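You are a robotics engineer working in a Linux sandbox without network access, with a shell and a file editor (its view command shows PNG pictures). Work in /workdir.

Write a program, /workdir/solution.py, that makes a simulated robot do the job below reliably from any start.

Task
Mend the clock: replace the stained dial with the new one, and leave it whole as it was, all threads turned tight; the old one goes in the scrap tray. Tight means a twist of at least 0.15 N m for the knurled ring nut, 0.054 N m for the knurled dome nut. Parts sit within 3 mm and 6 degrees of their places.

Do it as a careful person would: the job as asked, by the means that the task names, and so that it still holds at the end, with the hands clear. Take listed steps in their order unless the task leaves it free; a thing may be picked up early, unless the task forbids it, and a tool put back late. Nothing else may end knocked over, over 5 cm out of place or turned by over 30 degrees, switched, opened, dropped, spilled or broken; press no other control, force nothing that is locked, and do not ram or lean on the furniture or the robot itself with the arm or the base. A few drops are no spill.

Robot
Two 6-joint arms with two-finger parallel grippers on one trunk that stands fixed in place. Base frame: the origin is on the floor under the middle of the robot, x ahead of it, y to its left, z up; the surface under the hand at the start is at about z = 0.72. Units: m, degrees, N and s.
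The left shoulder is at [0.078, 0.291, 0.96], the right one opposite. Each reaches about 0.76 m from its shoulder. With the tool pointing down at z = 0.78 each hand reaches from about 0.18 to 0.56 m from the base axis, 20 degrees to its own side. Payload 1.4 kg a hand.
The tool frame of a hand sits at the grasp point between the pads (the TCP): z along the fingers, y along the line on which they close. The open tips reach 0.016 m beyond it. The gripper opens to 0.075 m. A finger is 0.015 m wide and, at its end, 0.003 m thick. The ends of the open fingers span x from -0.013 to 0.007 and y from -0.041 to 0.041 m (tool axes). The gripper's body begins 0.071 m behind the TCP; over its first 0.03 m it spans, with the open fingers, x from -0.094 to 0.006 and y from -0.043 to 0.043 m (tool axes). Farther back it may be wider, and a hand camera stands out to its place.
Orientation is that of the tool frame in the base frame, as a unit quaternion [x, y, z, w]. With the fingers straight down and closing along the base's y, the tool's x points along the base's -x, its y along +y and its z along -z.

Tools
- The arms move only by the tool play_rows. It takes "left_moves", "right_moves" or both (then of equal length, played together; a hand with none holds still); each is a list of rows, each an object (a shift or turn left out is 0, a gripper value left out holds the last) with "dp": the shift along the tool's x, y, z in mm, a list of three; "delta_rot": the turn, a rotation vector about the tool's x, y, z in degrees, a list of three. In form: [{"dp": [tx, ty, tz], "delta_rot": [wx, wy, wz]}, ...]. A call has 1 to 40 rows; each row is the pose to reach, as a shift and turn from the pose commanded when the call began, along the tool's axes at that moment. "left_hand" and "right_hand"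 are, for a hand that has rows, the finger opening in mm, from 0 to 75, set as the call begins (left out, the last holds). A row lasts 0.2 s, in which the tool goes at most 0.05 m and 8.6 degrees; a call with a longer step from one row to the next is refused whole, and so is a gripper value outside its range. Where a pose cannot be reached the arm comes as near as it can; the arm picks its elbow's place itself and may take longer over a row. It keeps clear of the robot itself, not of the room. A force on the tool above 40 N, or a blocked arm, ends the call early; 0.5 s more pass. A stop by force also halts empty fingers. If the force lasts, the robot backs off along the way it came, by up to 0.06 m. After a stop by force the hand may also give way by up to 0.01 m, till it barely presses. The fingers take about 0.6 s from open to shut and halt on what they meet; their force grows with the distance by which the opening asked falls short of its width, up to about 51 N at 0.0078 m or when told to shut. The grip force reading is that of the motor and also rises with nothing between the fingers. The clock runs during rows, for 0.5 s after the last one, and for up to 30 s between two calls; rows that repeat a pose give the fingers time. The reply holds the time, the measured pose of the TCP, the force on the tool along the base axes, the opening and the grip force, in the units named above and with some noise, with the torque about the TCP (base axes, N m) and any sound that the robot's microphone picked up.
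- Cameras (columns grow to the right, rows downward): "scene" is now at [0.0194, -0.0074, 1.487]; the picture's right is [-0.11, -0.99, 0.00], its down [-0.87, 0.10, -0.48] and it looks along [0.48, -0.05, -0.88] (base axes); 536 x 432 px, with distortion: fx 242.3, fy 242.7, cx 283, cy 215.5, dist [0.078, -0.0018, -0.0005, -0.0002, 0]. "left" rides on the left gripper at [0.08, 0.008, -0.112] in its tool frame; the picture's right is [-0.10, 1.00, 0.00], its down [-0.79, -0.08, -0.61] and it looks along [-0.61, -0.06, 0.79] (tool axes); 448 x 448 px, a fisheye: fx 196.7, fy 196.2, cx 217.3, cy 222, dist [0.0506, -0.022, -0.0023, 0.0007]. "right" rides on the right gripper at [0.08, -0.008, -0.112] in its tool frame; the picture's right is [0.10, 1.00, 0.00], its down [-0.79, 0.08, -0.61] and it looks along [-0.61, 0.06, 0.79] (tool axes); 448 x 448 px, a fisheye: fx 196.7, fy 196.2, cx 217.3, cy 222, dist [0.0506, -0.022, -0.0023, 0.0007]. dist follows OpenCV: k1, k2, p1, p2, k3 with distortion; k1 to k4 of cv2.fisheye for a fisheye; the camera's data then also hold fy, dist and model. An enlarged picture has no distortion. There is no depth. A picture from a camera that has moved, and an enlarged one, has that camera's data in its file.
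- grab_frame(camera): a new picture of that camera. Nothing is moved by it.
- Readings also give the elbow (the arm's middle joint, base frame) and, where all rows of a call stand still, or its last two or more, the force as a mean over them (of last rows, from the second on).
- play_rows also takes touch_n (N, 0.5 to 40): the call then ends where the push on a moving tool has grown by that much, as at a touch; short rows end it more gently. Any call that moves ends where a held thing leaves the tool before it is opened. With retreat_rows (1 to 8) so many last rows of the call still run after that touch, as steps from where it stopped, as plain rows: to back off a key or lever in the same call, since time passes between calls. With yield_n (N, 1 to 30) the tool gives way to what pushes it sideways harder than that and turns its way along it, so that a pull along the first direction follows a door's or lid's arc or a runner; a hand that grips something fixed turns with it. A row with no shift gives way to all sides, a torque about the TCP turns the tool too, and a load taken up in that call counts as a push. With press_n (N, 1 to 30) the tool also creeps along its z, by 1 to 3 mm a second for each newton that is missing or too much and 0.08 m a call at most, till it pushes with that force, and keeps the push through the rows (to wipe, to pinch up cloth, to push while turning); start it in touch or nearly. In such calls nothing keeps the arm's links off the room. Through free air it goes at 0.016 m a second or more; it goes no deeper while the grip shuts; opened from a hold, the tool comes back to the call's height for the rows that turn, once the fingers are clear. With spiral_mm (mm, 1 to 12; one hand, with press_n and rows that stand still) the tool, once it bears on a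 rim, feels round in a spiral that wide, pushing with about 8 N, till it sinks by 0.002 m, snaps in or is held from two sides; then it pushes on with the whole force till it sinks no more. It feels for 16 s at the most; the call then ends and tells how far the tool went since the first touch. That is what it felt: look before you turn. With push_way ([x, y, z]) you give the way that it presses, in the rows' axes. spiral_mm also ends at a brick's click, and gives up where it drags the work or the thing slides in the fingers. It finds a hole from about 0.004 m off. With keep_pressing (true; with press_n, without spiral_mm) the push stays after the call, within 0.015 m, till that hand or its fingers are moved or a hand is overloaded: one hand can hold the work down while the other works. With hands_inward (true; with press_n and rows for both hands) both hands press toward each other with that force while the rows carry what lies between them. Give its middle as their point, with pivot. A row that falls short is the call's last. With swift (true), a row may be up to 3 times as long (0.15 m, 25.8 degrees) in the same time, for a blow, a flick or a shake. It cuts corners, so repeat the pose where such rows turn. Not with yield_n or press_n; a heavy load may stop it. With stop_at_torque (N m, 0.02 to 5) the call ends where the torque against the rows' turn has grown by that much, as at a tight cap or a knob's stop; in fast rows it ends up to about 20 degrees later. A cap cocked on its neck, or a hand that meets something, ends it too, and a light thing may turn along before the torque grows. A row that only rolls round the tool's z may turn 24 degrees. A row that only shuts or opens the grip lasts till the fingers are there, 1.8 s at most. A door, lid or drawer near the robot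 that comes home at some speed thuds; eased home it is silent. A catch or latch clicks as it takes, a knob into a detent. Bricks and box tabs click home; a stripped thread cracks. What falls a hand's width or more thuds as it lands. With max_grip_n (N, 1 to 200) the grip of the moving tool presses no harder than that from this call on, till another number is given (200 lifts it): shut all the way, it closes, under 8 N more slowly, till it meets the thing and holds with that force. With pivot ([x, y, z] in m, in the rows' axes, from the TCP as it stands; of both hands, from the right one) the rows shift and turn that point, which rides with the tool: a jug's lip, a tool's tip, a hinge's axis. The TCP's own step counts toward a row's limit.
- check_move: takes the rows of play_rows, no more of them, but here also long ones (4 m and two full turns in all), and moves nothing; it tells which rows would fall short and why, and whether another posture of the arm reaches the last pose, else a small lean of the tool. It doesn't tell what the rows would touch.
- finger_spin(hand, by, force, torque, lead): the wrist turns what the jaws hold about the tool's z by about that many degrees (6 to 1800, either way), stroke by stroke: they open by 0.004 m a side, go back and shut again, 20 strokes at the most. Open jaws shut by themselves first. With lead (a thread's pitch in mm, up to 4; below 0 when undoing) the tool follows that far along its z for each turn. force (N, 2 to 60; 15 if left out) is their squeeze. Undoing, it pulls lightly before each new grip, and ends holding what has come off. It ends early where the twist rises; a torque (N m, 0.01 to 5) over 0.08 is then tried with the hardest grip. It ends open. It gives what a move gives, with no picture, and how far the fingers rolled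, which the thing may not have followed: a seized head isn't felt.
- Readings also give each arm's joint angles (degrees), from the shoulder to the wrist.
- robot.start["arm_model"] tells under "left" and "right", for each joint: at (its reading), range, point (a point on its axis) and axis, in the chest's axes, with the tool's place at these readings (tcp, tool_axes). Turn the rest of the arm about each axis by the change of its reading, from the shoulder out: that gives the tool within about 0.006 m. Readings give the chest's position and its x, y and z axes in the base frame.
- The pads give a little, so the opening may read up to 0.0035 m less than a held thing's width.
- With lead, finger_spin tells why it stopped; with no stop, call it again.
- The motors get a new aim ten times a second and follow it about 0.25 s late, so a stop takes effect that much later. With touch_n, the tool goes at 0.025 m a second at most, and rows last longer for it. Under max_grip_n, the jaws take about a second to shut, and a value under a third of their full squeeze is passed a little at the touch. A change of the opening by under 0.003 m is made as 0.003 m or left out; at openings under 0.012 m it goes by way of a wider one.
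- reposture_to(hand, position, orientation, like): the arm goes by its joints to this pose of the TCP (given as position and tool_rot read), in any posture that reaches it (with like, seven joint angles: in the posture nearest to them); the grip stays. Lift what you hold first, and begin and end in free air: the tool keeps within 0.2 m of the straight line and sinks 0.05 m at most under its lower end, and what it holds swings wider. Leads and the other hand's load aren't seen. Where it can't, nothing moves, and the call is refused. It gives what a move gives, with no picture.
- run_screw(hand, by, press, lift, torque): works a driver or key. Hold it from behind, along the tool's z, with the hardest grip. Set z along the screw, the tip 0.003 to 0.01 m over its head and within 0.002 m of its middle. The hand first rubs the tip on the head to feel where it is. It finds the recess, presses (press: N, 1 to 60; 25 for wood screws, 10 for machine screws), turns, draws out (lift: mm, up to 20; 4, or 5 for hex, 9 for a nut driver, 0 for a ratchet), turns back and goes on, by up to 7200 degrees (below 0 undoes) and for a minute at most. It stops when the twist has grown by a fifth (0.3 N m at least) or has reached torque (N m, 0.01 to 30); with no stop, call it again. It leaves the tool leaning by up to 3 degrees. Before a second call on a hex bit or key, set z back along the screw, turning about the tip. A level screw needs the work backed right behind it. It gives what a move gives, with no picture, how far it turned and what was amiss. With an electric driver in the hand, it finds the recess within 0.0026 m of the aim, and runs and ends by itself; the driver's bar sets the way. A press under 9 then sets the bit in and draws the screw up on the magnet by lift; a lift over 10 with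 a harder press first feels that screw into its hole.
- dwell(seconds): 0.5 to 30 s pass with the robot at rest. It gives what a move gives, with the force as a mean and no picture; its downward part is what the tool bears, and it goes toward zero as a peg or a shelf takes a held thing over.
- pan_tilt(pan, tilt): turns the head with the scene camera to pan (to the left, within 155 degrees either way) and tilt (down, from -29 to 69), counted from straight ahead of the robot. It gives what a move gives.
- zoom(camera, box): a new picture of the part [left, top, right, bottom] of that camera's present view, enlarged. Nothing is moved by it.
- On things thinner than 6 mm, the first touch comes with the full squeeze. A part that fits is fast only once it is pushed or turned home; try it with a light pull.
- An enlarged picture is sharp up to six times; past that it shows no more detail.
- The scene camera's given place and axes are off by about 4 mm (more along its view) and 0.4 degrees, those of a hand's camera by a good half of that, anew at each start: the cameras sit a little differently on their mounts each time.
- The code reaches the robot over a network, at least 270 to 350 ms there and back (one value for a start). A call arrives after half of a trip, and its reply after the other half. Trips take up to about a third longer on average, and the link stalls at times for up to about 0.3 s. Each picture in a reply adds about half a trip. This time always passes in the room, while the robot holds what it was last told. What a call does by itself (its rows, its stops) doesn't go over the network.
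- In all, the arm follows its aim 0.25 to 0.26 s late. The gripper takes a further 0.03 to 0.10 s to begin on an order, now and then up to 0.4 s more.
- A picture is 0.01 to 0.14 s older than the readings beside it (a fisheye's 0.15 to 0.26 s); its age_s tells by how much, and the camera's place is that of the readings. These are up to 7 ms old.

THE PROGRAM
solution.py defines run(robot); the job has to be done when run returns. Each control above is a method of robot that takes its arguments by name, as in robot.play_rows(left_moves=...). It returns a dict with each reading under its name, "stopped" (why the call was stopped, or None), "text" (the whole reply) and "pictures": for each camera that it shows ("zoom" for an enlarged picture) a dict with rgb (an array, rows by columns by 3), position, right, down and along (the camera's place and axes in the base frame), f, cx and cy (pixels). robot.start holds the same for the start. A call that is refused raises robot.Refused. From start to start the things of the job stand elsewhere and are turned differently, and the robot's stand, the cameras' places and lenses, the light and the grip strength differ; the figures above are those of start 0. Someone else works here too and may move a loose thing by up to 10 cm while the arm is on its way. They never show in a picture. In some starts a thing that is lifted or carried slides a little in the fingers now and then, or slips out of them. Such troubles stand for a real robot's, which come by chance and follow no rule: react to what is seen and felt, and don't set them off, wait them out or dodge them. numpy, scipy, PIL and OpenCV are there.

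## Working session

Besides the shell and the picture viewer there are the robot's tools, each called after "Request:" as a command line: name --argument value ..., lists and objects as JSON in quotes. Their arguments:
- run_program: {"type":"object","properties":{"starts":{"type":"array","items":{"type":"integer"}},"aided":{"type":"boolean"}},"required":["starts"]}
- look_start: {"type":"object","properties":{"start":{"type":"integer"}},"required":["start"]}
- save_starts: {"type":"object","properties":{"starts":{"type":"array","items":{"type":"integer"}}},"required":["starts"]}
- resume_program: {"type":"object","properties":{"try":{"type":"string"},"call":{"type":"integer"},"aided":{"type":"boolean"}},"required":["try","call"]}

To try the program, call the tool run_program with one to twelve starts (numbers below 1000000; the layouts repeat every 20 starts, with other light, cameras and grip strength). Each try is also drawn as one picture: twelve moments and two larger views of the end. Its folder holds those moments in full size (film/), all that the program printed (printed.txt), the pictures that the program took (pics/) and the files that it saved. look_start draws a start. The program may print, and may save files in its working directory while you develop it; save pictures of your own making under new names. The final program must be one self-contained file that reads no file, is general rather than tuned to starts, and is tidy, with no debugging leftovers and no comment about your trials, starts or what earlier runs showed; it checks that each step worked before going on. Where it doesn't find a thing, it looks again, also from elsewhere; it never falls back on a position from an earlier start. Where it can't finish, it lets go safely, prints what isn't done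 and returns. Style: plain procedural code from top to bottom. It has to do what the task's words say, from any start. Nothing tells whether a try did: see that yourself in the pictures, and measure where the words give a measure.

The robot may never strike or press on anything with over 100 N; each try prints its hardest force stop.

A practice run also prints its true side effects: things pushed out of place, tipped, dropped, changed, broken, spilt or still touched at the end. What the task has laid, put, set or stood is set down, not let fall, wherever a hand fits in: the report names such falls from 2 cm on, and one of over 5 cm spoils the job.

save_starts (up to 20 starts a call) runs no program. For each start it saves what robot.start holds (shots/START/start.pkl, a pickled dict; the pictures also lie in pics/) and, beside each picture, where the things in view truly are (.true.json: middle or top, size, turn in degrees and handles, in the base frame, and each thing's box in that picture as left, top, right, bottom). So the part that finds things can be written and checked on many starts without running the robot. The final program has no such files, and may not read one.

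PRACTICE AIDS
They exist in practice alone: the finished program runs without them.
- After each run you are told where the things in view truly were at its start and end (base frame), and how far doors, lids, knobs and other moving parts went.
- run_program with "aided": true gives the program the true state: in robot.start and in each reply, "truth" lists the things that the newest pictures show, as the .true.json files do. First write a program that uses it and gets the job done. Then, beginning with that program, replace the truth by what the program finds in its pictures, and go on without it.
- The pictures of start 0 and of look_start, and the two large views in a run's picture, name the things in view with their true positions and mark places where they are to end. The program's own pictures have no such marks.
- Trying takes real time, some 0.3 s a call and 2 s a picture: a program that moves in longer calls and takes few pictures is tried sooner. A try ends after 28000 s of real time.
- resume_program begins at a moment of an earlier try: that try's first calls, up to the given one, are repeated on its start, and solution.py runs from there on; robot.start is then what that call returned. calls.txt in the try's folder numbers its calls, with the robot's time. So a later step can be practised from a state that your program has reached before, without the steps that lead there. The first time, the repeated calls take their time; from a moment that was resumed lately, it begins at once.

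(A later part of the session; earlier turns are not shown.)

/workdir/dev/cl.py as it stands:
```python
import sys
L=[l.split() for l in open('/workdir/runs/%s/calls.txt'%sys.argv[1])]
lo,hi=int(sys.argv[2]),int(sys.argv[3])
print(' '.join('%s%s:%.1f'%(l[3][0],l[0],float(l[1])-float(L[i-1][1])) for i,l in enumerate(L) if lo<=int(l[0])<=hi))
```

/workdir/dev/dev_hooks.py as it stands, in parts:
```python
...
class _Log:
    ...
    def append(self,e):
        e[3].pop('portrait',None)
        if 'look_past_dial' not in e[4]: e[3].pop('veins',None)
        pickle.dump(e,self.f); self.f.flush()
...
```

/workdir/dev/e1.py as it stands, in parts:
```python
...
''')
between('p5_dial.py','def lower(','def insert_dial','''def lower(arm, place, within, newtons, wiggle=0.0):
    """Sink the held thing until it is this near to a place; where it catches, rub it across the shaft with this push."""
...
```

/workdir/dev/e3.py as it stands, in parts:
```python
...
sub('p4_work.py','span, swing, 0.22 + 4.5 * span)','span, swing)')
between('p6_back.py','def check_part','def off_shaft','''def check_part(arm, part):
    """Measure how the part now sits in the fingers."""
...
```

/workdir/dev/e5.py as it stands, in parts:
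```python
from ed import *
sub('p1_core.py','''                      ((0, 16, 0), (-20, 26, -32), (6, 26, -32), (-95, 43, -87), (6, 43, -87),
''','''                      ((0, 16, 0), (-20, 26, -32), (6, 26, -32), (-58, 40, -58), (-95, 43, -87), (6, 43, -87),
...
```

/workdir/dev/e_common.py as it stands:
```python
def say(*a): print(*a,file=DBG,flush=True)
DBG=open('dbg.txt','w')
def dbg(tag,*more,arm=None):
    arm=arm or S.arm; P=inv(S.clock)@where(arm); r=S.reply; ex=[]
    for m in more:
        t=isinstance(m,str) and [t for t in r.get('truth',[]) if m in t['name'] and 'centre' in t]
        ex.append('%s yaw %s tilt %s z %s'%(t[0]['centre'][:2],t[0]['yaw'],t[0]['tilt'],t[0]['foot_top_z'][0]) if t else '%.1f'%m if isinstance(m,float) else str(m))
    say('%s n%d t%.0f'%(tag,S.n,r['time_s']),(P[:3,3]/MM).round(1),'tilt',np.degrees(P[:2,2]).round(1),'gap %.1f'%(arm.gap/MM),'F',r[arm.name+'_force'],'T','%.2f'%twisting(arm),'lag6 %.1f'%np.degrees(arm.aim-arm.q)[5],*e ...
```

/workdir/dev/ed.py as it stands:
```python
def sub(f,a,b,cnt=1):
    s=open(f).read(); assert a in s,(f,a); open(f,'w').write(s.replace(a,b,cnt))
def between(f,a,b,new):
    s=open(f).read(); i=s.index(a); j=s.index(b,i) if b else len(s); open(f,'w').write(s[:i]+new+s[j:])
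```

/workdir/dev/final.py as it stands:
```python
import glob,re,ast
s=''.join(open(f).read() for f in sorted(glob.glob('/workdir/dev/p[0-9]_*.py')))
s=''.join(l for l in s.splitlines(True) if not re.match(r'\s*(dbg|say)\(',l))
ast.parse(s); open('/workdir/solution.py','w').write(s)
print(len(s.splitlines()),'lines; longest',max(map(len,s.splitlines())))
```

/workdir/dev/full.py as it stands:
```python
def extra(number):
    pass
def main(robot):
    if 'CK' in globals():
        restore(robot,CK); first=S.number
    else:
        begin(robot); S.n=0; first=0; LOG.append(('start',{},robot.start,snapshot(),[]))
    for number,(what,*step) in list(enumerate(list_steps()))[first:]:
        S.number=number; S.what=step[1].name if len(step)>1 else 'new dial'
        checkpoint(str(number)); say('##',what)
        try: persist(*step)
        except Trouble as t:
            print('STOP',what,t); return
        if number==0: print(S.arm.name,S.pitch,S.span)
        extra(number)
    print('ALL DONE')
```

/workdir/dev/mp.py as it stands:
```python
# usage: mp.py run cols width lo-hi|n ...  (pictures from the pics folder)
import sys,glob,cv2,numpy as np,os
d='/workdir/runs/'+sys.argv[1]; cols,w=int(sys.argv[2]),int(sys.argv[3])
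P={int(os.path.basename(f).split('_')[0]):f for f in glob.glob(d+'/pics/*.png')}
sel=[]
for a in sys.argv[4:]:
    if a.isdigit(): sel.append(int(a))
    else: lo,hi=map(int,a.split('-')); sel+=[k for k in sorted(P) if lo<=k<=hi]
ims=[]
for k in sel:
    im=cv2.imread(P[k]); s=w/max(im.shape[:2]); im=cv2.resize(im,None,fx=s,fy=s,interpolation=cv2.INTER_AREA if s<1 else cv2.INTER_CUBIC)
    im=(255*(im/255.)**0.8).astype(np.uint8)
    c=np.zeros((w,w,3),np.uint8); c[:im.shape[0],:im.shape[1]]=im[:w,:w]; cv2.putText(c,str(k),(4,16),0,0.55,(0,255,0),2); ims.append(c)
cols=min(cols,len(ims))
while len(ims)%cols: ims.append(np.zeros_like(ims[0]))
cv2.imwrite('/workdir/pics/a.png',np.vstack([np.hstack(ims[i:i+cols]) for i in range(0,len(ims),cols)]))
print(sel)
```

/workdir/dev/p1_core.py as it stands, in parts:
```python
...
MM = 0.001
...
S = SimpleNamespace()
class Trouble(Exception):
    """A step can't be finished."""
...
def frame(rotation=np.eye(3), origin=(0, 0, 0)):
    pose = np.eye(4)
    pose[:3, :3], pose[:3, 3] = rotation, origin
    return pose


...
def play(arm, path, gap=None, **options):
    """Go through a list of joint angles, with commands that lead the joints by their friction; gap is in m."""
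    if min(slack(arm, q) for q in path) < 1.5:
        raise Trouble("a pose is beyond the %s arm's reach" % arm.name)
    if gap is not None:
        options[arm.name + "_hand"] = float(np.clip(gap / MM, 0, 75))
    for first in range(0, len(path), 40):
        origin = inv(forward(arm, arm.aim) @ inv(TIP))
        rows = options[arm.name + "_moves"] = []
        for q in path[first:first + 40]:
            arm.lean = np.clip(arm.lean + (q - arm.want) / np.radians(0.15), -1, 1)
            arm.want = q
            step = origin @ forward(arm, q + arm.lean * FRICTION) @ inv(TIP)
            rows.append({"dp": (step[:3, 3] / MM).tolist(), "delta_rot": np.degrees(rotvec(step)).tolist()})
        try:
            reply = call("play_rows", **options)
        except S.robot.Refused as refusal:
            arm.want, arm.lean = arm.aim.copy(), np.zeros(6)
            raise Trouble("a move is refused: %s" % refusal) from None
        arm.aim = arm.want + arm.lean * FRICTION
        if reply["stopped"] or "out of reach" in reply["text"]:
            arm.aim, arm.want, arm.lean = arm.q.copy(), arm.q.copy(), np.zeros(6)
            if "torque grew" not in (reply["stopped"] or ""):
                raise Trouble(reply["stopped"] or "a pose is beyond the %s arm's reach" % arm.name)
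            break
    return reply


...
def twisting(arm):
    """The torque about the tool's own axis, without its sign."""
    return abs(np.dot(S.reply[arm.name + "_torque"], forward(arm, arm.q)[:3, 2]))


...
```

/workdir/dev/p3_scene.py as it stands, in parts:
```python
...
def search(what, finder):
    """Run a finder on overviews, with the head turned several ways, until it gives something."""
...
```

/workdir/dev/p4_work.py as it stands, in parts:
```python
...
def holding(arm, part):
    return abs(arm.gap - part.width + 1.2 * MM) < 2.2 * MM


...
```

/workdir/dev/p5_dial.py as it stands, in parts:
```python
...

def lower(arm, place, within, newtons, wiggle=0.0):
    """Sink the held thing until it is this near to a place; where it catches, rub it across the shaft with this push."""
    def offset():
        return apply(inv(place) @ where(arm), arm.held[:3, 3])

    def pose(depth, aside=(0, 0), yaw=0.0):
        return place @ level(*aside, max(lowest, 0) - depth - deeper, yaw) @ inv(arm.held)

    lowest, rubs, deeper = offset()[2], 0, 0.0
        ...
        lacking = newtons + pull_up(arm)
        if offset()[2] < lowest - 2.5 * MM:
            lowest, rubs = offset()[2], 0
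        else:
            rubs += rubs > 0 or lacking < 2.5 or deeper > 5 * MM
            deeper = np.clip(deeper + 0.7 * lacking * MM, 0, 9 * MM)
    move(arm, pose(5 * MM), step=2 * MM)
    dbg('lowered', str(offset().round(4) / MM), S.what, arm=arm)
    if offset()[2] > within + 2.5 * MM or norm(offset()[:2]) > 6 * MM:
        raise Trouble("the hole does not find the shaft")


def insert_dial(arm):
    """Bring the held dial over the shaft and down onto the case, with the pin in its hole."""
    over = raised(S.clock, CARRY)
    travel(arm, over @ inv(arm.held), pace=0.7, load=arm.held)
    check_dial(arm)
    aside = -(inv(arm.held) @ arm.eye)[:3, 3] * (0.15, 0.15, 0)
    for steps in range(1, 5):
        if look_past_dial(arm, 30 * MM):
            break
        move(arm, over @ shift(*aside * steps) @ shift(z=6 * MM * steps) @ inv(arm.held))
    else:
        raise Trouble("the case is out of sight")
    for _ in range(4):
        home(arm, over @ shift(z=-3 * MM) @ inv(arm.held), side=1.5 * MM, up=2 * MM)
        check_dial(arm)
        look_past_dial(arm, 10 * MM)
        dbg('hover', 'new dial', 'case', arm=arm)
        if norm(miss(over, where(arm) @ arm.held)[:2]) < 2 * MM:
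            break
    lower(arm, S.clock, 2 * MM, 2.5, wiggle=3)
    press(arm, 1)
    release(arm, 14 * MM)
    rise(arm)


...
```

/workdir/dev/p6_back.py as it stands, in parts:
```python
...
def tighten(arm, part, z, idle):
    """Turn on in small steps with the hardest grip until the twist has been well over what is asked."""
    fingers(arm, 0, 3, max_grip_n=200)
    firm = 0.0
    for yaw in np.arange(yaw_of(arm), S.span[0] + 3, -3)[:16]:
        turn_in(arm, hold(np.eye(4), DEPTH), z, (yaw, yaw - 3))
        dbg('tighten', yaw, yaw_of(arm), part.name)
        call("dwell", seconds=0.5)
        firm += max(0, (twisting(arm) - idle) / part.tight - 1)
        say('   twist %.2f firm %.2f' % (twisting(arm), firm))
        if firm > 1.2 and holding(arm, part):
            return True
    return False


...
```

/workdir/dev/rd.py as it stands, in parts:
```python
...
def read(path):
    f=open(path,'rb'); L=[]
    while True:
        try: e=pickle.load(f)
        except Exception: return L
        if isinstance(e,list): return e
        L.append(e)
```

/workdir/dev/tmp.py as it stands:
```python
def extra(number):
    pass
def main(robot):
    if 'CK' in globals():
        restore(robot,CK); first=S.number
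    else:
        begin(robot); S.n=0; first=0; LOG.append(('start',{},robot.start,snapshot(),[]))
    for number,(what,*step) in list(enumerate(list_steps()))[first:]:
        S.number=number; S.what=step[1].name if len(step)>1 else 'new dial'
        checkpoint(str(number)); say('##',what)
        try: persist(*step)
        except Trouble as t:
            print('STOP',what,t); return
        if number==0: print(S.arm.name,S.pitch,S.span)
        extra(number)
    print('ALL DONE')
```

```bash
cd /workdir; python3 dev/cl.py 044_start209 400 452; echo; python3 dev/cl.py 044_start210 420 469; echo; python3 dev/cl.py 044_start201 520 600; grep grab_frame runs/044_start201/calls.txt | awk '{printf $1" "}'; sed -n '/## put the ring nut back/,/## put the hour/p' runs/045_start209/dbg.txt | grep "^stroke\|^tight\|twist\|stopped" | cut -c1-200 | tail -22; cat dev/dev_hooks.py | head -70; cat dev/mk.sh
```

```text
p400:1.6 z401:0.3 p402:2.0 z403:0.3 p404:2.3 p405:9.0 p406:5.3 p407:1.5 p408:2.0 p409:11.0 p410:5.3 p411:1.5 p412:1.7 p413:2.0 p414:10.6 p415:5.3 p416:1.7 z417:0.3 p418:1.8 z419:0.4 p420:2.3 p421:11.4 p422:5.2 p423:1.6 p424:1.6 p425:2.0 p426:11.0 p427:5.3 p428:2.0 p429:11.1 p430:1.4 p431:1.0 d432:1.3 p433:1.0 d434:1.3 p435:0.9 d436:1.3 p437:1.0 d438:1.3 p439:1.0 d440:1.3 p441:1.1 d442:1.3 p443:1.8 p444:2.0 p445:1.6 p446:2.0 p447:1.8 p448:2.0 p449:1.2 p450:4.0 g451:0.3 z452:0.8

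p420:2.1 p421:13.2 p422:5.0 p423:1.7 p424:2.1 p425:12.3 p426:5.2 p427:1.7 z428:0.4 p429:2.0 z430:0.3 p431:1.9 z432:0.4 p433:1.9 z434:0.5 p435:2.4 p436:12.3 p437:5.2 p438:2.0 p439:11.6 p440:5.3 p441:1.9 p442:1.7 p443:2.2 p444:12.6 p445:5.2 z446:0.3 p447:3.0 p448:4.2 p449:1.4 p450:1.1 d451:1.3 p452:1.3 d453:1.4 p454:1.1 d455:1.4 p456:1.1 d457:1.4 p458:1.0 d459:1.4 p460:2.2 p461:2.1 p462:1.9 p463:1.8 p464:1.2 p465:2.1 p466:1.7 p467:4.3 g468:0.4 z469:0.8

z520:0.3 p521:1.9 z522:0.4 p523:2.3 z524:0.3 p525:2.9 z526:0.3 p527:2.1 z528:0.3 p529:2.3 z530:0.3 p531:2.8 z532:0.3 p533:2.4 z534:0.3 p535:2.7 z536:0.5 p537:2.5 z538:0.3 p539:2.8 z540:0.5 p541:2.3 z542:0.3 p543:2.8 z544:0.3 p545:2.3 z546:0.4 p547:1.3 p548:2.0 p549:2.5 p550:2.8 p551:2.8 p552:2.9 p553:2.8 p554:3.2 p555:3.4 p556:3.6 p557:1.8 p558:2.1 p559:2.5 p560:1.4 z561:0.3 p562:1.8 p563:5.3 p564:1.8 p565:2.2 p566:1.2 p567:2.0 p568:1.9 p569:1.8 p570:2.0 p571:1.9 p572:2.0 p573:2.0 p574:1.7 p575:3.0 g576:0.3 z577:0.8 g578:0.7 g579:0.5 z580:0.5 z581:0.7 z582:0.5 z583:0.5 z584:0.5 z585:0.5 z586:0.6 p587:3.8 z588:0.3 p589:1.2 p590:1.6 z591:0.6 p592:2.2 p593:1.6 p594:2.1 p595:1.8 p596:2.3 p597:3.0 g598:0.4 z599:0.8 g600:0.8
4 6 226 228 252 256 301 303 576 578 579 598 600 601 stroke n345 t740 [-2.8 -2.7  6.4] tilt [-0.3 -0.1] gap 22.7 F [0.7, 1.6, -0.2] T 0.07 lag6 0.2 0 -77.8 [0.42, -0.041] yaw -73.0 tilt 0 z 0.758
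stroke n349 t761 [-0.9 -2.1  5.9] tilt [ 0.2 -0.1] gap 22.7 F [3.3, 2.5, -0.4] T 0.04 lag6 0.3 1 -77.8 [0.42, -0.041] yaw 64.0 tilt 0 z 0.757
stroke n352 t780 [-1.2 -2.2  3.6] tilt [ 0.1 -0.2] gap 22.4 F [3.8, 2.2, -0.4] T 0.04 lag6 0.3 2 -77.8 [0.42, -0.041] yaw -154.0 tilt 0 z 0.756
stroke n361 t805 [-0.3 -2.1  2.7] tilt [ 0.2 -0.4] gap 22.9 F [2.4, 1.8, -0.4] T 0.04 lag6 0.7 3 -77.5 [0.42, -0.041] yaw -13.0 tilt 0 z 0.756
stroke n366 t827 [ 0.5 -2.1  3.1] tilt [ 0.5 -0.3] gap 22.6 F [2.4, 2.2, 0.5] T 0.06 lag6 0.5 4 -77.7 [0.42, -0.041] yaw 122.0 tilt 0 z 0.755
stroke n369 t845 [ 0.8 -2.2  1.6] tilt [ 0.3 -0.2] gap 22.4 F [3.9, 1.8, -1.3] T 0.02 lag6 0.1 5 -78.2 [0.42, -0.041] yaw -94.0 tilt 0 z 0.755
stroke n376 t867 [-1.  -3.1  0.9] tilt [ 0.2 -0.5] gap 23.0 F [2.9, 2.1, 0.3] T 0.05 lag6 0.2 6 -77.9 [0.419, -0.042] yaw 45.0 tilt 0 z 0.754
stroke n381 t886 [-2.2 -2.6  2.4] tilt [-0.2 -0.6] gap 22.5 F [3.0, 1.6, -1.4] T 0.07 lag6 0.3 7 -77.8 [0.419, -0.041] yaw -180.0 tilt 0 z 0.753
   [385 play_rows] ['stopped in row 28 (right hand): the torque grew by the amount asked; the commanded pose is now the measured one']
stroke n385 t904 [ 0.2 -4.8  1.1] tilt [ 0.3 -0.9] gap 22.4 F [-4.4, -0.9, -1.9] T 0.12 lag6 0.0 8 -23.0 [0.419, -0.041] yaw 21.0 tilt 0 z 0.753
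tighten n387 t906 [ 0.8 -3.2  1.4] tilt [ 0.2 -0.7] gap 22.2 F [4.7, 3.5, -0.7] T 0.12 lag6 2.1 -22.9 -24.1 [0.419, -0.041] yaw 20.0 tilt 0 z 0.753
   twist 0.11 firm 0.00
tighten n389 t909 [ 0.7 -3.1  1.3] tilt [ 0.1 -0.5] gap 22.1 F [2.7, 2.6, -2.5] T 0.22 lag6 2.3 -25.9 -26.8 [0.419, -0.041] yaw 18.0 tilt 0 z 0.753
   twist 0.17 firm 0.00
tighten n391 t911 [ 0.7 -3.1  1.5] tilt [ 0.2 -0.5] gap 22.1 F [5.8, 3.9, -1.4] T 0.28 lag6 2.8 -28.9 -29.2 [0.419, -0.041] yaw 16.0 tilt 0 z 0.753
   twist 0.25 firm 0.18
tighten n393 t914 [ 0.7 -3.2  1.2] tilt [ 0.3 -0.6] gap 22.1 F [2.7, 0.9, 0.8] T 0.31 lag6 3.4 -31.9 -31.6 [0.419, -0.041] yaw 14.0 tilt 0 z 0.753
   twist 0.36 firm 1.10
tighten n395 t916 [ 0.4 -3.1  1.2] tilt [ 0.2 -0.4] gap 22.2 F [3.8, 2.5, -1.0] T 0.38 lag6 3.5 -34.9 -34.5 [0.419, -0.041] yaw 12.0 tilt 0 z 0.753
   twist 0.30 firm 1.66
tight n396 t917 [ 0.5 -3.1  1.1] tilt [ 0.2 -0.4] gap 22.2 F [2.4, 1.1, -2.2] T 0.30 lag6 3.4 0.050 [0.419, -0.041] yaw 11.0 tilt 0 z 0.753


# ======== dev only
import pickle, json, os, sys, traceback, copy
np.set_printoptions(precision=2, suppress=True, linewidth=200)
class _Log:
    f=open('log.pkl','wb')
    def append(self,e):
        e[3].pop('portrait',None)
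        if 'look_past_dial' not in e[4]: e[3].pop('veins',None)
        pickle.dump(e,self.f); self.f.flush()
LOG=_Log()
_call=call
def snapshot():
    return copy.deepcopy({k:v for k,v in vars(S).items() if k not in ('robot','lenses','picture','reply','dbg','overview','first','dummy')})
def call(name, **kw):
    r=_call(name,**kw)
    S.n=getattr(S,'n',0)+1
    LOG.append((name,copy.deepcopy(kw),r,snapshot(),[f.name for f in traceback.extract_stack()[:-1] if f.filename.endswith('solution.py')][2:]))
    if 'left_position' in r:
        ex=[l for l in r['text'].split('\n') if not l.startswith(('left_','right_','chest','head','time_s')) and 'joints allow' not in l]
        if ex: say('   [%d %s]'%(S.n,name),[x[:150] for x in ex])
    return r
def checkpoint(name):
    say('== checkpoint',name,'call',S.n)
    d=snapshot(); d['lenses']=S.lenses; d['reply']=S.reply; d['first']=getattr(S,'first',None)
    pickle.dump(d,open('ck_%s.pkl'%name,'wb'))
def restore(robot,path):
    vars(S).update(pickle.load(open(path,'rb'))); S.robot=robot; S.overview=None; S.heard=''
def truth(name,r=None):
    for t in (r or S.reply).get('truth',[]):
        if t['name']==name and 'centre' in t: return t
def st(arm,tag='',ref=None):
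    ref=S.clock if ref is None else ref
    P=inv(ref)@where(arm); r=S.reply
    print('%-10s n=%d t=%.0f'%(tag,S.n,r['time_s']),'tip',P[:3,3]/MM,'z',np.degrees(P[:2,2]),'yaw %.1f'%wrap(heading(P)-90),'gap %.1f'%(arm.gap/MM),'grip',r[arm.name+'_grip_force'],'F',r[arm.name+'_force'],'Tz',r[arm.name+'_torque'][2])
def run(robot):
    try: main(robot)
    except Exception as e:
        say(traceback.format_exc(limit=-4)); print('EXC',repr(e))
def snap(arm,half=22*MM,at=(0,0,0)):
    return zoom(arm.name,apply(inv(arm.eye)@shift(*at),np.vstack([ring(half,-8*MM),ring(half,8*MM)])))
#!/bin/sh
cd /workdir/dev; cat p[0-9]_*.py dev_hooks.py e_common.py $1 > ../solution.py; python3 -m py_compile ../solution.py; date
```

```bash
cd /workdir; cat > solution.py <<'E'
def run(robot):
    print(robot.start['text'][:1500])
    for t in robot.start.get('truth',[]):
        if 'dial' in t['name'] or 'nut' in t['name']: print({k:v for k,v in t.items() if k in ('name','centre','turn','tilt','position')})
E
python3 dev/mp.py 044_start209 6 260 440-520
```

```text
[449, 451, 466, 468, 501, 502, 503, 505, 508, 510, 512]
```

Request:
resume_program --try "044_start209" --call 444 --aided true

```text
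start 209: the program ran to its end; ended at 992 s after 0 calls; force stops 0; side effects: none; picture: runs/046_start209/film.png
truly, at the start (base frame, m): new dial middle [0.434, 0.178, 0.727], turned -106.0 degrees; knurled ring nut middle [0.42, -0.04, 0.757], turned -90.0 degrees; knurled dome nut middle [0.42, -0.04, 0.784], turned -90.0 degrees; stained dial middle [0.42, -0.04, 0.757], turned -90.0 degrees; scrap tray top [0.49, -0.3, 0.724], turned -90.0 degrees; onyx clock case middle [0.414, -0.04, 0.752], turned -90.0 degrees; scrap tray middle [0.49, -0.3, 0.734], turned -90.0 degrees
truly, at the end (base frame, m): new dial middle [0.421, -0.04, 0.757], turned -90.0 degrees; knurled ring nut middle [0.42, -0.04, 0.757], turned -7.0 degrees; hour hand middle [0.364, -0.228, 0.724], turned -90.0 degrees; minute hand middle [0.41, -0.168, 0.724], turned -90.0 degrees; knurled dome nut middle [0.33, -0.169, 0.726], turned -131.0 degrees; stained dial middle [0.503, -0.302, 0.731], turned 180.0 degrees; scrap tray top [0.49, -0.3, 0.724], turned -90.0 degrees; onyx clock case middle [0.414, -0.04, 0.752], turned -90.0 degrees; khus attar vial middle [0.36, 0.525, 0.75], turned -55.0 degrees; rose attar vial middle [0.41, 0.445, 0.75], turned -78.0 degrees; scrap tray middle [0.49, -0.3, 0.734], turned -90.0 degrees; jasmine attar vial middle [0.49, 0.525, 0.75], turned -110.0 degrees; leaflet middle [0.79, 0.031, 0.853], turned -92.0 degrees; attar gift stand middle [0.44, 0.705, 0.732], turned -90.0 degrees
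time_s: 991.5
left_position: [0.2453, 0.4034, 0.9087]
left_tool_rot: [-0.217, 0.976, 0.019, 0.01]
left_force: [-0.7, 1.0, -0.9]
left_torque: [-0.03, 0.01, -0.04]
left_finger_gap: 0.075
left_grip_force: 0.0
left_joint angles: [-27.3, -2.6, 0.0, 123.4, 57.6, 91.8, -2.3]
left_elbow: [0.067, 0.304, 1.2241]
right_position: [0.4183, -0.0361, 0.7726]
right_tool_rot: [0.422, 0.906, 0.002, -0.004]
right_force: [-1.0, -0.6, 0.5]
right_torque: [0.0, -0.04, 0.02]
right_finger_gap: 0.0321
right_grip_force: 0.0
right_joint angles: [30.6, 51.0, 0.0, 79.5, 49.6, 89.5, 80.5]
right_elbow: [0.254, -0.185, 1.126]
left joints allow a turn about the tool's z of: [120.0, -130.0]
chest position: [0.0001, -0.0003, 0.9602]
chest axes: [[1.0, 0.0, 0.0], [0.0, 1.0, 0.0], [0.0, 0.0, 1.0]]
head pan, tilt: [0.0, 60.1]
{'name': 'new dial', 'centre': [0.421, -0.04, 0.757], 'tilt': 0}
{'name': 'knurled ring nut', 'centre': [0.42, -0.04, 0.757], 'tilt': 0}
{'name': 'knurled dome nut', 'centre': [0.33, -0.169, 0.726], 'tilt': 0}
{'name': 'stained dial', 'centre': [0.503, -0.302, 0.731], 'tilt': 0}
```

Request:
resume_program --try "044_start209" --call 443 --aided true

```text
start 209: the program ran to its end; ended at 990 s after 0 calls; force stops 0; side effects: none; picture: runs/047_start209/film.png
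truly, at the start (base frame, m): new dial middle [0.434, 0.178, 0.727], turned -106.0 degrees; knurled ring nut middle [0.42, -0.04, 0.757], turned -90.0 degrees; knurled dome nut middle [0.42, -0.04, 0.784], turned -90.0 degrees; stained dial middle [0.42, -0.04, 0.757], turned -90.0 degrees; scrap tray top [0.49, -0.3, 0.724], turned -90.0 degrees; onyx clock case middle [0.414, -0.04, 0.752], turned -90.0 degrees; scrap tray middle [0.49, -0.3, 0.734], turned -90.0 degrees
truly, at the end (base frame, m): new dial middle [0.421, -0.04, 0.757], turned -90.0 degrees; knurled ring nut middle [0.42, -0.04, 0.757], turned -7.0 degrees; hour hand middle [0.364, -0.228, 0.724], turned -90.0 degrees; minute hand middle [0.41, -0.168, 0.724], turned -90.0 degrees; knurled dome nut middle [0.33, -0.169, 0.726], turned -131.0 degrees; stained dial middle [0.503, -0.302, 0.731], turned 180.0 degrees; scrap tray top [0.49, -0.3, 0.724], turned -90.0 degrees; onyx clock case middle [0.414, -0.04, 0.752], turned -90.0 degrees; khus attar vial middle [0.36, 0.525, 0.75], turned -55.0 degrees; rose attar vial middle [0.41, 0.445, 0.75], turned -78.0 degrees; scrap tray middle [0.49, -0.3, 0.734], turned -90.0 degrees; jasmine attar vial middle [0.49, 0.525, 0.75], turned -110.0 degrees; leaflet middle [0.79, 0.031, 0.853], turned -92.0 degrees; attar gift stand middle [0.44, 0.705, 0.732], turned -90.0 degrees
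time_s: 989.5
left_position: [0.2448, 0.4044, 0.9087]
left_tool_rot: [-0.214, 0.977, 0.018, 0.01]
left_force: [-0.2, 0.4, -0.6]
left_mean force: [-0.11, 0.06, -0.11]
left_torque: [-0.01, 0.0, 0.01]
left_finger_gap: 0.075
left_grip_force: 0.0
left_joint angles: [-27.6, -2.6, 0.0, 123.4, 57.6, 91.7, -2.8]
left_elbow: [0.0671, 0.3041, 1.224]
right_position: [0.4181, -0.0363, 0.7728]
right_tool_rot: [0.423, 0.906, 0.002, -0.004]
right_force: [-0.1, -0.9, 0.5]
right_mean force: [0.12, -0.09, 0.15]
right_torque: [0.0, 0.0, -0.01]
right_finger_gap: 0.0321
right_grip_force: 0.1
right_joint angles: [30.6, 51.0, 0.0, 79.5, 49.6, 89.5, 80.5]
right_elbow: [0.2541, -0.185, 1.126]
right hand out of reach, approached as far as the arm can: row 1 (row 1: the arm can't take that pose from this posture; short by 0.0 m and 3.0 degrees)
right joints allow a turn about the tool's z of: [30.0, -200.0]
chest position: [0.0001, -0.0003, 0.9602]
chest axes: [[1.0, 0.0, 0.0], [0.0, 1.0, 0.0], [0.0, 0.0, 1.0]]
head pan, tilt: [0.0, 60.1]
{'name': 'new dial', 'centre': [0.421, -0.04, 0.757], 'tilt': 0}
{'name': 'knurled ring nut', 'centre': [0.42, -0.04, 0.757], 'tilt': 0}
{'name': 'knurled dome nut', 'centre': [0.33, -0.169, 0.726], 'tilt': 0}
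{'name': 'stained dial', 'centre': [0.503, -0.302, 0.731], 'tilt': 0}
```

```bash
cd /workdir; grep -h "out of reach" runs/0[34]*/dbg.txt | cut -c1-220 | head; grep -l "beyond the" runs/0[34]*/dbg.txt
```

```text
   [451 play_rows] ["left hand out of reach, approached as far as the arm can: row 1 (row 1: the arm can't take that pose from this posture; short by 0.0 m and 3.0 degrees"]
   [307 play_rows] ["left hand out of reach, approached as far as the arm can: row 1 (row 1: the arm can't take that pose from this posture; short by 0.0 m and 3.0 degrees"]
   [189 play_rows] ["right hand out of reach, approached as far as the arm can: row 10 (row 10: the arm would meet the robot's body; short by 0.005 m and 2.0 degrees)"]
   [206 play_rows] ["right hand out of reach, approached as far as the arm can: row 11 (row 11: the arm would meet the robot's body; short by 0.006 m and 3.0 degrees)"]
   [223 play_rows] ["right hand out of reach, approached as far as the arm can: row 10 (row 10: the arm would meet the robot's body; short by 0.007 m and 2.0 degrees)"]
   [240 play_rows] ["right hand out of reach, approached as far as the arm can: row 10 (row 10: the arm would meet the robot's body; short by 0.005 m and 2.0 degrees)"]
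   [257 play_rows] ["right hand out of reach, approached as far as the arm can: row 10 (row 10: the arm would meet the robot's body; short by 0.006 m and 3.0 degrees)"]
   [237 play_rows] ["right hand out of reach, approached as far as the arm can: row 1 (row 1: the arm would meet the robot's body; short by 0.003 m and 0.0 degrees)"]
   [254 play_rows] ["right hand out of reach, approached as far as the arm can: row 10 (row 10: the arm would meet the robot's body; short by 0.005 m and 3.0 degrees)"]
runs/032_start30/dbg.txt
runs/036_start17/dbg.txt
runs/037_start43/dbg.txt
runs/037_start44/dbg.txt
runs/037_start50/dbg.txt
runs/041_start105/dbg.txt
runs/041_start116/dbg.txt
runs/042_start104/dbg.txt
```

Request:
resume_program --try "044_start207" --call 324 --aided true

```text
start 207: the program ran to its end; ended at 694 s after 0 calls; force stops 0; side effects: clock face new is still touched; picture: runs/048_start207/film.png
truly, at the start (base frame, m): new dial middle [0.445, 0.212, 0.727], turned -76.0 degrees; knurled ring nut middle [0.42, -0.04, 0.757], turned -90.0 degrees; hour hand middle [0.432, -0.04, 0.765], turned -90.0 degrees; minute hand middle [0.439, -0.04, 0.774], turned -90.0 degrees; knurled dome nut middle [0.42, -0.04, 0.784], turned -90.0 degrees; stained dial middle [0.42, -0.04, 0.757], turned -90.0 degrees; scrap tray top [0.49, -0.3, 0.724], turned -90.0 degrees; onyx clock case middle [0.414, -0.04, 0.752], turned -90.0 degrees; scrap tray middle [0.49, -0.3, 0.734], turned -90.0 degrees; rose attar vial middle [0.41, 0.445, 0.75], turned -78.0 degrees; round gem middle [0.42, -0.51, 0.726], turned -90.0 degrees
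truly, at the end (base frame, m): new dial middle [0.42, -0.04, 0.758], turned -89.0 degrees; knurled ring nut middle [0.287, -0.09, 0.724], turned -155.0 degrees; hour hand middle [0.369, -0.221, 0.724], turned -90.0 degrees; minute hand middle [0.406, -0.165, 0.724], turned -89.0 degrees; knurled dome nut middle [0.325, -0.168, 0.726], turned 165.0 degrees; stained dial middle [0.5, -0.297, 0.731], turned -180.0 degrees; scrap tray top [0.49, -0.3, 0.724], turned -90.0 degrees; onyx clock case middle [0.414, -0.041, 0.752], turned -90.0 degrees; round gem middle [0.42, -0.51, 0.726], turned -90.0 degrees; drop gem middle [0.348, -0.579, 0.726], turned 60.0 degrees; scrap tray middle [0.49, -0.3, 0.734], turned -90.0 degrees; small round gem middle [0.42, -0.58, 0.726], turned -90.0 degrees; square gem middle [0.49, -0.58, 0.726], turned -110.0 degrees; leaflet middle [0.795, 0.055, 0.853], turned -94.0 degrees
time_s: 694.2
left_position: [0.3659, -0.0426, 0.7735]
left_tool_rot: [0.7, 0.714, 0.002, -0.002]
left_force: [2.6, -3.3, 1.5]
left_torque: [0.13, 0.08, 0.02]
left_finger_gap: 0.0029
left_grip_force: 49.8
left_joint angles: [51.7, 61.7, 0.0, 58.5, 60.0, 90.2, -37.3]
left_elbow: [0.2169, 0.1021, 1.085]
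right_position: [0.2526, -0.393, 0.9084]
right_tool_rot: [0.219, 0.976, 0.009, -0.014]
right_force: [1.8, -0.8, -0.3]
right_torque: [0.01, 0.0, -0.02]
right_finger_gap: 0.0749
right_grip_force: 0.0
right_joint angles: [-26.1, 1.1, 0.0, 120.4, 60.4, 89.5, -0.7]
right_elbow: [0.0831, -0.311, 1.2239]
left joints allow a turn about the tool's z of: [80.0, -160.0]
chest position: [-0.0001, 0.0, 0.9601]
chest axes: [[1.0, 0.0, 0.0], [0.0, 1.0, 0.0], [0.0, 0.0, 1.0]]
head pan, tilt: [0.0, 60.1]
{'name': 'new dial', 'centre': [0.42, -0.04, 0.758], 'tilt': 1}
{'name': 'knurled ring nut', 'centre': [0.287, -0.09, 0.724], 'tilt': 0}
{'name': 'minute hand', 'centre': [0.406, -0.165, 0.724], 'tilt': 0}
{'name': 'knurled dome nut', 'centre': [0.325, -0.168, 0.726], 'tilt': 0}
{'name': 'stained dial', 'centre': [0.5, -0.297, 0.731], 'tilt': 0}
```

```bash
cd /workdir; python3 - <<'E'
import glob,re
for f in sorted(glob.glob('runs/04[0-5]*/dbg.txt')+glob.glob('runs/039*/dbg.txt')):
    t=open(f).read()
    m=re.search(r'## fit the new dial(.*?)## look it over',t,re.S)
    if not m: continue
    out=[]
    n=0
    for l in m.group(1).splitlines():
        if l.startswith('lower '): n+=1
        if l.startswith('lowered'):
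            o=re.findall(r'\[([^\]]*)\]',l)[3].split(); z=re.search(r' z ([\d.]+)',l)
            out.append('n=%d est %s true %s'%(n,o[2],z and z.group(1))); n=0
        if l.startswith('seated'): out.append(' '.join(re.findall(r'\[([^\]]*)\]',l)[-1].split()[2:5]))
    print(f[5:-8],' | '.join(out))
E
```

```text
039_start103 n=20 est 2.1 true 0.75 | 0.7 -0.2 -0.1
039_start104 n=8 est 1.1 true 0.75 | -0.3 0. -0.5
039_start106 n=14 est 0.6 true 0.75 | 0.2 -0. 0.1
039_start111 n=17 est 0.8 true 0.75 | 0.2 -0.3 -0.2
039_start112 n=42 est 1.6 true 0.75 | 0.9 -0.4 0.1
039_start113 n=16 est 1.4 true 0.75 | -0.2 -0.2 0.1
039_start114 n=19 est 1.5 true 0.75 | 1.3 0.1 -0.
039_start115 n=31 est 3.1 true 0.75 | 0.8 -0.4 0.1
039_start116 n=10 est -0.4 true 0.75 | -0.2 -0.2 0.1
039_start118 n=17 est 0.9 true 0.75 | 0.1 0.1 -0.2
039_start119 n=10 est 1.5 true 0.75 | 0.7 -0.1 0.
039_start123 n=14 est 0.6 true 0.75 | 0.1 0.1 0.3
043_start103 n=12 est 1.4 true 0.75 | 0.3 -0.1 -0.3
043_start120 n=13 est 0.3 true 0.75 | -2.3 -0.1 0.3
043_start121 n=12 est 2. true 0.75 | 0.8 -0.3 -0.2
043_start122 n=19 est 2.5 true 0.75 | -0.1 -0.2 -0.4
043_start125 n=9 est -0.1 true 0.75 | 0.5 0.1 -0.3
043_start127 n=13 est 1.3 true 0.75 | 0.7 0. -0.3
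043_start129 n=9 est 1.1 true 0.75 | 0.4 -0.3 0.
043_start130 n=9 est 1.2 true 0.75 | -0.1 -0.3 -0.3
043_start134 n=14 est 0.8 true 0.75 | 1.5 -0.2 -0.4
043_start137 n=23 est 1.4 true 0.75 | -0.5 -0.3 0.1
043_start138 n=13 est 0.7 true 0.75 | 0.6 -0.5 -0.4
043_start139 n=10 est 1.2 true 0.75 | 0.3 -0.6 0.1
045_start201 n=12 est 1.3 true 0.75 | 1.1 -0.2 0.
045_start207 n=10 est 0.4 true 0.75 | 0.9 -0.2 0.1
045_start209 n=27 est 4.1 true 0.75 | 0.5 0.2 -0.2
045_start210 n=8 est 0.2 true 0.75 | 0.3 0.2 0.2
```

```bash
cd /workdir/dev; python3 - <<'E'
from ed import *
sub('p5_dial.py','def lower(arm, place, within, newtons, wiggle=0.0):','def lower(arm, place, within, newtons, wiggle=0.0, doubt=2.5 * MM):')
sub('p5_dial.py','    if offset()[2] > within + 2.5 * MM or norm','    if offset()[2] > within + doubt or norm')
sub('p5_dial.py','lower(arm, S.clock, 2 * MM, 2.5, wiggle=3)','lower(arm, S.clock, 2 * MM, 2.5, wiggle=3, doubt=5.5 * MM)')
sub('p1_core.py','''        options[arm.name + "_hand"] = float(np.clip(gap / MM, 0, 75))
''','''        options[arm.name + "_hand"] = float(np.clip(gap / MM, 0, 75))
    moving = any(q is not arm.want for q in path)
''')
sub('p1_core.py','''            if "torque grew" not in (reply["stopped"] or ""):
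                raise Trouble(reply["stopped"] or "a pose is beyond the %s arm's reach" % arm.name)
            break
''','''            if reply["stopped"] and "torque grew" not in reply["stopped"]:
                raise Trouble(reply["stopped"])
            if moving and not reply["stopped"]:
                raise Trouble("a pose is beyond the %s arm's reach" % arm.name)
            break
''')
sub('p6_back.py','''    firm = 0.0
    for yaw''','''    firm = most = 0.0
    for yaw''')
sub('p6_back.py','''        say('   twist %.2f firm %.2f' % (twisting(arm), firm))
        if firm > 1.2 and holding(arm, part):
''','''        most = max(most, twisting(arm) - idle)
        say('   twist %.2f firm %.2f' % (twisting(arm), firm))
        if firm > 1.2 and holding(arm, part):
            print("The %s took %.2f N m beyond the wrist's friction; %g are asked." % (part.name, most, part.tight))
''')
E
cat p3_scene.py; grep -n "def make_parts" -A22 p2_vis.py
```

```text
# ---------------------------------------------------------------- the table as the head sees it

AREA = level(0.42, 0, 0, -90)       # middle of the part of the table that the hands can reach
CELL = 2.5 * MM
GAZES = ((0, 60), (18, 55), (-18, 55), (0, 68), (0, 48))      # pan and tilt of the head


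def take_overview():
    S.overview = call("grab_frame", camera="scene")["pictures"]["scene"]
    S.head = camera_pose(S.overview) @ shift(z=S.nearer)


def top_view(height):
    """The overview as seen from straight above at this height, and the base's x, y, z of each pixel."""
    points = apply(AREA, grid(0.55, CELL, height)[80:-90])
    return sample(S.overview, inv(S.head), points).astype(np.float32), points


def find_rims(height):
    """Poses at which a square gold rim seems to lie at this height, the likeliest first."""
    view, points = top_view(height)
    gold = cv2.GaussianBlur(goldness(view), (0, 0), 0.8)
    yaws, square, scores = np.arange(0, 90, 6), grid(0.075, CELL), []
    for yaw in yaws:
        total = 0
        for side in range(4):
            x, y, _ = np.moveaxis(apply(turn(z=-yaw - 90 * side), square), 2, 0)
            rim, inside = (np.exp(-((y - at) / CELL) ** 2) * (np.abs(x) < 0.042) for at in (0.053, 0.043))
            contrast = cv2.filter2D(gold, -1, rim / rim.sum() - inside / inside.sum())
            total = total + np.sqrt(np.clip(contrast, 0, 0.3))
        scores.append(total)
    best, which, poses = np.max(scores, axis=0), np.argmax(scores, axis=0), []
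    for _ in range(8):
        _, score, _, (column, row) = cv2.minMaxLoc(best)
        if score > 0.6:
            poses.append(level(*points[row, column], yaws[which[row, column]] - 90))
        cv2.circle(best, (column, row), int(0.07 / CELL), 0, -1)
    return poses


def greenness(rgb):
    return np.log(rgb + 12.0) @ (-1, 2, -1)


def redness(rgb):
    return (rgb[..., 0] - np.maximum(rgb[..., 1], rgb[..., 2])) / (rgb[..., 0] + 20)


def describe_dial(picture, pose):
    """Whether the green onyx shows around a dial, and whether its face has brown stains."""
    points = grid(66 * MM, MM)
    rgb, radius = sample(picture, pose, points), norm(points, axis=2)
    table = np.median(greenness(sample(S.overview, pose, ring(0.14, count=90)[None])))
    border = np.percentile(greenness(rgb[np.abs(points).max(axis=2) > 63.5 * MM]), 30) - table
    face = rgb[(radius > 22 * MM) & (radius < 42 * MM)] + 12.0
    brown = np.log(face[:, 0] / face[:, 2])
    stains = np.mean(brown > np.median(brown) + 0.25)
    say('   dial n%d border %.2f stains %.2f' % (S.n, border, stains), (S.head @ pose)[:3, 3] * 1000, 'tilt %.1f' % tilt_of(S.head @ pose))
    return "mounted" if border > 0.15 else "loose", "stained" if stains > 0.12 else "new"


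def read_dial(picture, guess):
    """Pose in the camera of a dial that lies about there, any way round and maybe tilted; None if there is none."""
    yaws = [quarter + off for quarter in (0, 90, 180, 270) for off in (-8, -4, 0, 4, 8)]
    best, most = None, 14
    for tilt in sorted(product(range(-40, 41, 10), repeat=2), key=norm)[:49]:
        pose, score = match_face(picture, guess @ turn(*tilt), 20 * MM, yaws, (0.98, 1.02))
        pose, ticks = fit_ticks(picture, pose) if score > 0.3 else (pose, 0)
        if ticks > most:
            best, most = pose, ticks
        if most > 35:
            break
    say('   ticks', most, tilt)
    return best


def find_dial(kind):
    """The mounted, the stained or the new dial; the mounted one also shows how far off the head's camera sits."""
    for guess in find_rims(TABLE + 26 * MM):
        pose = inv(S.head) @ guess @ shift(z=-8 * MM)
        picture = zoom("scene", apply(pose, ring(85 * MM)))
        pose = None if picture is None else read_dial(picture, pose)
        kinds = () if pose is None else describe_dial(picture, pose)
        if kind in kinds:
            z = MOUNTED if "mounted" in kinds else TABLE + PLATE
            if kind == "mounted":
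                S.nearer += (z - (S.head @ pose)[2, 3]) / S.head[2, 2]
                take_overview()
            elif tilt_of(S.head @ pose) > 3:
                return S.head @ pose
            ray = S.head[:3, :3] @ pose[:3, 3]
            return level(*(S.head[:3, 3] + ray * (z - S.head[2, 3]) / ray[2]), heading(S.head @ pose))
    return None


def find_tray():
    view, points = top_view(TABLE + 16 * MM)
    red = cv2.morphologyEx((redness(view) > 0.45).astype(np.uint8), cv2.MORPH_OPEN, np.ones((3, 3)))
    for outline in cv2.findContours(red, cv2.RETR_EXTERNAL, cv2.CHAIN_APPROX_NONE)[0]:
        (column, row), sides, angle = cv2.minAreaRect(outline)
        if all(0.15 < side * CELL < 0.21 for side in sides) and cv2.contourArea(outline) > 0.8 * np.prod(sides):
            return level(*points[int(row), int(column), :2], TABLE + 4 * MM, -angle)
    return None


def on_case(point):
    return np.abs(apply(inv(S.clock), point)[:2]).max() < 70 * MM


def behind(eye, points, z):
    """Where the lines of sight from an eye to these points pass a height over the clock's face, in the clock's frame."""
    rays = points - eye
    return apply(inv(S.clock), eye + rays * (MOUNTED + z - eye[2]) / rays[..., 2:])[..., :2]


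def picture_clock():
    """An enlarged picture of the clock with a dial on it, and the pose of that dial in the camera."""
    pose = inv(S.head) @ S.clock
    picture = zoom("scene", apply(pose, ring(0.11)))
    if picture is None:
        raise Trouble("the clock is out of sight")
    return picture, track_dial(picture, pose, 8 * MM)[0]


def scour(part, tile, span, least, picture, pose, before=()):
    """Score and pose of a part on a square tile, whose pose in the picture's camera is given; 0 and None if it is not there."""
    if picture is None:
        return 0, None
    scores, yaws = likeness(part, span, picture, pose, before)
    points, eye = apply(tile, grid(span, MM)), (tile @ inv(pose))[:3, 3]
    for z in (0, 12 * MM, 25 * MM):
        scores[norm(behind(eye, points, z), axis=2) < 11 * MM] = 0
    if tile is not S.clock:
        scores[np.abs(behind(eye, points, 0)).max(axis=2) < 62 * MM] = 0
    for other in S.parts:
        if other is not part and other.pose is not None:
            scores[norm(points - other.pose[:3, 3], axis=2) < 14 * MM] = 0
    scores *= sum(norm(points - place, axis=2) < 14 * MM for place in part.missed) < 2
    at = np.unravel_index(scores.argmax(), scores.shape)
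    say('   tile', part.name, 'n%d %.2f' % (S.n, scores[at]), points[at].round(3) * 1000)
    return (scores[at], level(*points[at], heading(tile) + yaws[at])) if scores[at] > least else (0, None)


def find_part(part):
    """A part that lies on the clock beside the shaft, or on the table around the clock."""
    finds = [scour(part, S.clock, 66 * MM, 0.62, *picture_clock(), S.portrait)]
    for x, y in product((-0.2, 0, 0.2), (-0.145, 0.055)):
        tile = raised(S.clock @ shift(x, y), TABLE)
        pose = inv(S.head) @ tile
        finds.append(scour(part, tile, 105 * MM, 0.76, zoom("scene", apply(pose, ring(125 * MM + part.blade))), pose))
    return max(finds, key=lambda find: find[0])[1]


def turn_head(pan, tilt):
    if norm(np.subtract(S.reply["head pan, tilt"], (pan, tilt))) > 1:
        call("pan_tilt", pan=pan, tilt=tilt)
        S.overview = None
    if S.overview is None:
        take_overview()


def search(what, finder):
    """Run a finder on overviews, with the head turned several ways, until it gives something."""
    for gaze in GAZES:
        turn_head(*gaze)
        found = finder()
        if found is not None:
            return found
    raise Trouble("the %s is nowhere to be seen" % what)


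def find_clock():
    S.clock = search("clock", lambda: find_dial("mounted"))
    S.gaze = S.reply["head pan, tilt"]


def learn_veins():
    """Picture the bare case from where the head last measured the clock."""
    turn_head(*S.gaze)
    top = inv(S.head) @ S.clock @ shift(z=-PLATE)
    picture = zoom("scene", apply(top, ring(0.1)))
    if picture is None:
        raise Trouble("the case is out of sight")
    S.veins = veins(picture, top, VEINED)


def find_case():
    """Follow the bare case by its veins, should it have been moved."""
    turn_head(*S.gaze)
    top = inv(S.head) @ S.clock @ shift(z=-PLATE)
    picture = zoom("scene", apply(top, ring(0.2)))
    if picture is None:
        raise Trouble("the case is out of sight")
    for reach, swing in ((0.11, 4), (5 * MM, 0.3)):
        score, top = max((match_veins(picture, top @ turn(z=step * swing), reach) for step in range(-8, 9)),
                         key=lambda found: found[0])
    found = S.head @ top @ shift(z=PLATE)
    say('   case n%d %.2f' % (S.n, score), miss(found, S.clock) * [1e3, 1e3, 1e3, 57.3, 57.3, 57.3])
    if score > 0.6 and norm(miss(found, S.clock) * (1, 1, 1, 0, 0, 0.1)) > 3 * MM:
        S.clock = found


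def clearance(taken=None):
    """For each pixel of the top view: how far the nearest thing or table edge is, and where the pixel lies."""
    view, points = top_view(TABLE)
    view = cv2.GaussianBlur(view, (0, 0), 1.0) + 10
    light = view.mean(axis=2)
    tint = view / light[..., None]
    near = np.abs(norm(points[..., :2] - S.clock[:2, 3], axis=2) - 0.14) < 0.03
    bare = norm(tint - np.median(tint[near], axis=0), axis=2) < 0.12
    bare &= np.abs(np.log(light / np.median(light[near]))) < 0.45
    for pose, half in ((S.dial, 0.07), (S.clock, 0.08), (S.tray, 0.09)):
        under = np.abs(apply(inv(pose), points)[..., :2]).max(axis=2) < half
        bare[under] = pose is taken and pose is S.dial
    return cv2.distanceTransform(np.pad(bare, 1).astype(np.uint8), cv2.DIST_L2, 5)[1:-1, 1:-1] * CELL, points
259:def make_parts():
260-    """The loose parts in the order in which they come off."""
261-    return [make_part("dome nut", 25, [(6.9, 0), (6.9, 7.5), (4.1, 12)], 0, lead=0.7, tight=0.054),
262-            make_part("minute hand", 17, [(6.3, 0), (6.3, 8)], 2.7, [(2.2, 0), (3.4, 32), (0, 45)]),
263-            make_part("hour hand", 8, [(7.7, 0), (7.7, 8)], 3.9, [(2.8, 0), (4.6, 22), (0, 31)]),
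264-            make_part("ring nut", 0, [(12, 0), (12, 7)], 5.6, lead=1.0, tight=0.15)]
265-
266-
267-def goldness(rgb):
268-    return (np.minimum(rgb[..., 0], rgb[..., 1]) - rgb[..., 2]) / (rgb.mean(axis=-1) + 20)
269-
270-
271-def tone(part, rgb):
272-    """A picture in which the part differs from what lies around it."""
273-    rgb = rgb.astype(np.float32) + 12
274-    return np.log(rgb.max(axis=-1) if part.blade else rgb[..., 0] / rgb[..., 2])
275-
276-
277-def slopes(image, blur):
278-    """Edges as vectors with doubled angles: the same whichever side is darker, since glare can turn black to grey."""
279-    image = cv2.GaussianBlur(image, (0, 0), blur)
280-    x, y = (cv2.Sobel(image, cv2.CV_32F, *axis) * np.float32(blur * 0.313) for axis in ((1, 0), (0, 1)))
281-    return np.dstack([x * x - y * y, 2 * x * y]) / (np.hypot(x, y)[..., None] + np.float32(1e-6))
```

```bash
cd /workdir/dev; python3 - <<'E'
from ed import *
sub('p3_scene.py','"""Score and pose of a part on a square tile, whose pose in the picture\'s camera is given; 0 and None if it is not there."""','"""Score and pose of a part on a square tile that has this pose in the camera; 0 and None if it is not there."""')
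sub('p3_scene.py','"""Where the lines of sight from an eye to these points pass a height over the clock\'s face, in the clock\'s frame."""','"""Where the lines of sight from an eye to these points pass a height over the dial, in the clock\'s frame."""')
E
python3 final.py; awk 'length>120{print FILENAME": "FNR": "$0}' ../solution.py; cat full.py > tmp.py; ./mk.sh tmp.py
```

```text
1793 lines; longest 130
../solution.py: 461:     for wide, high, single, tolerance in ((20, 18, False, 1.5), (14, 10, False, 0.7), (7, 6, True, 0.3), (5, 5, True, 0.3)):
../solution.py: 541:     score, dx, dy = peak(np.cbrt(np.maximum(inner, 0) * np.maximum(front, 0) * np.maximum(cv2.dilate(outer, np.ones((5, 5))), 0)))
../solution.py: 571:     return SimpleNamespace(name=name, seat=seat * MM, rims=np.array(rims) * MM, bore=bore * MM, edge=np.array(edge) * MM,
../solution.py: 572:                            width=2 * rims[0][0] * MM, height=rims[-1][1] * MM, blade=blade[-1][1] * MM if blade else 0.0,
../solution.py: 628:     found = [peak(cv2.matchTemplate(edges, pattern, cv2.TM_CCORR) / norm(pattern, axis=2).sum()) for pattern in patterns]
../solution.py: 667:     around = [ring(part.width / 2 + span + 4 * MM, z) + (0, y, 0) for z, y in ((0, 0), (part.height, 0), (0, part.blade))]
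../solution.py: 1169:         swing(arm, (z + 6 * MM,), (last, first), wait=3, end=[hold(S.clock, z + up * MM, first) for up in (3, 0)], gap=wide)
../solution.py: 1388:     """Sink the held thing until it is this near to a place; where it catches, rub it across the shaft with this push."""
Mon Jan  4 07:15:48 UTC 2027
```

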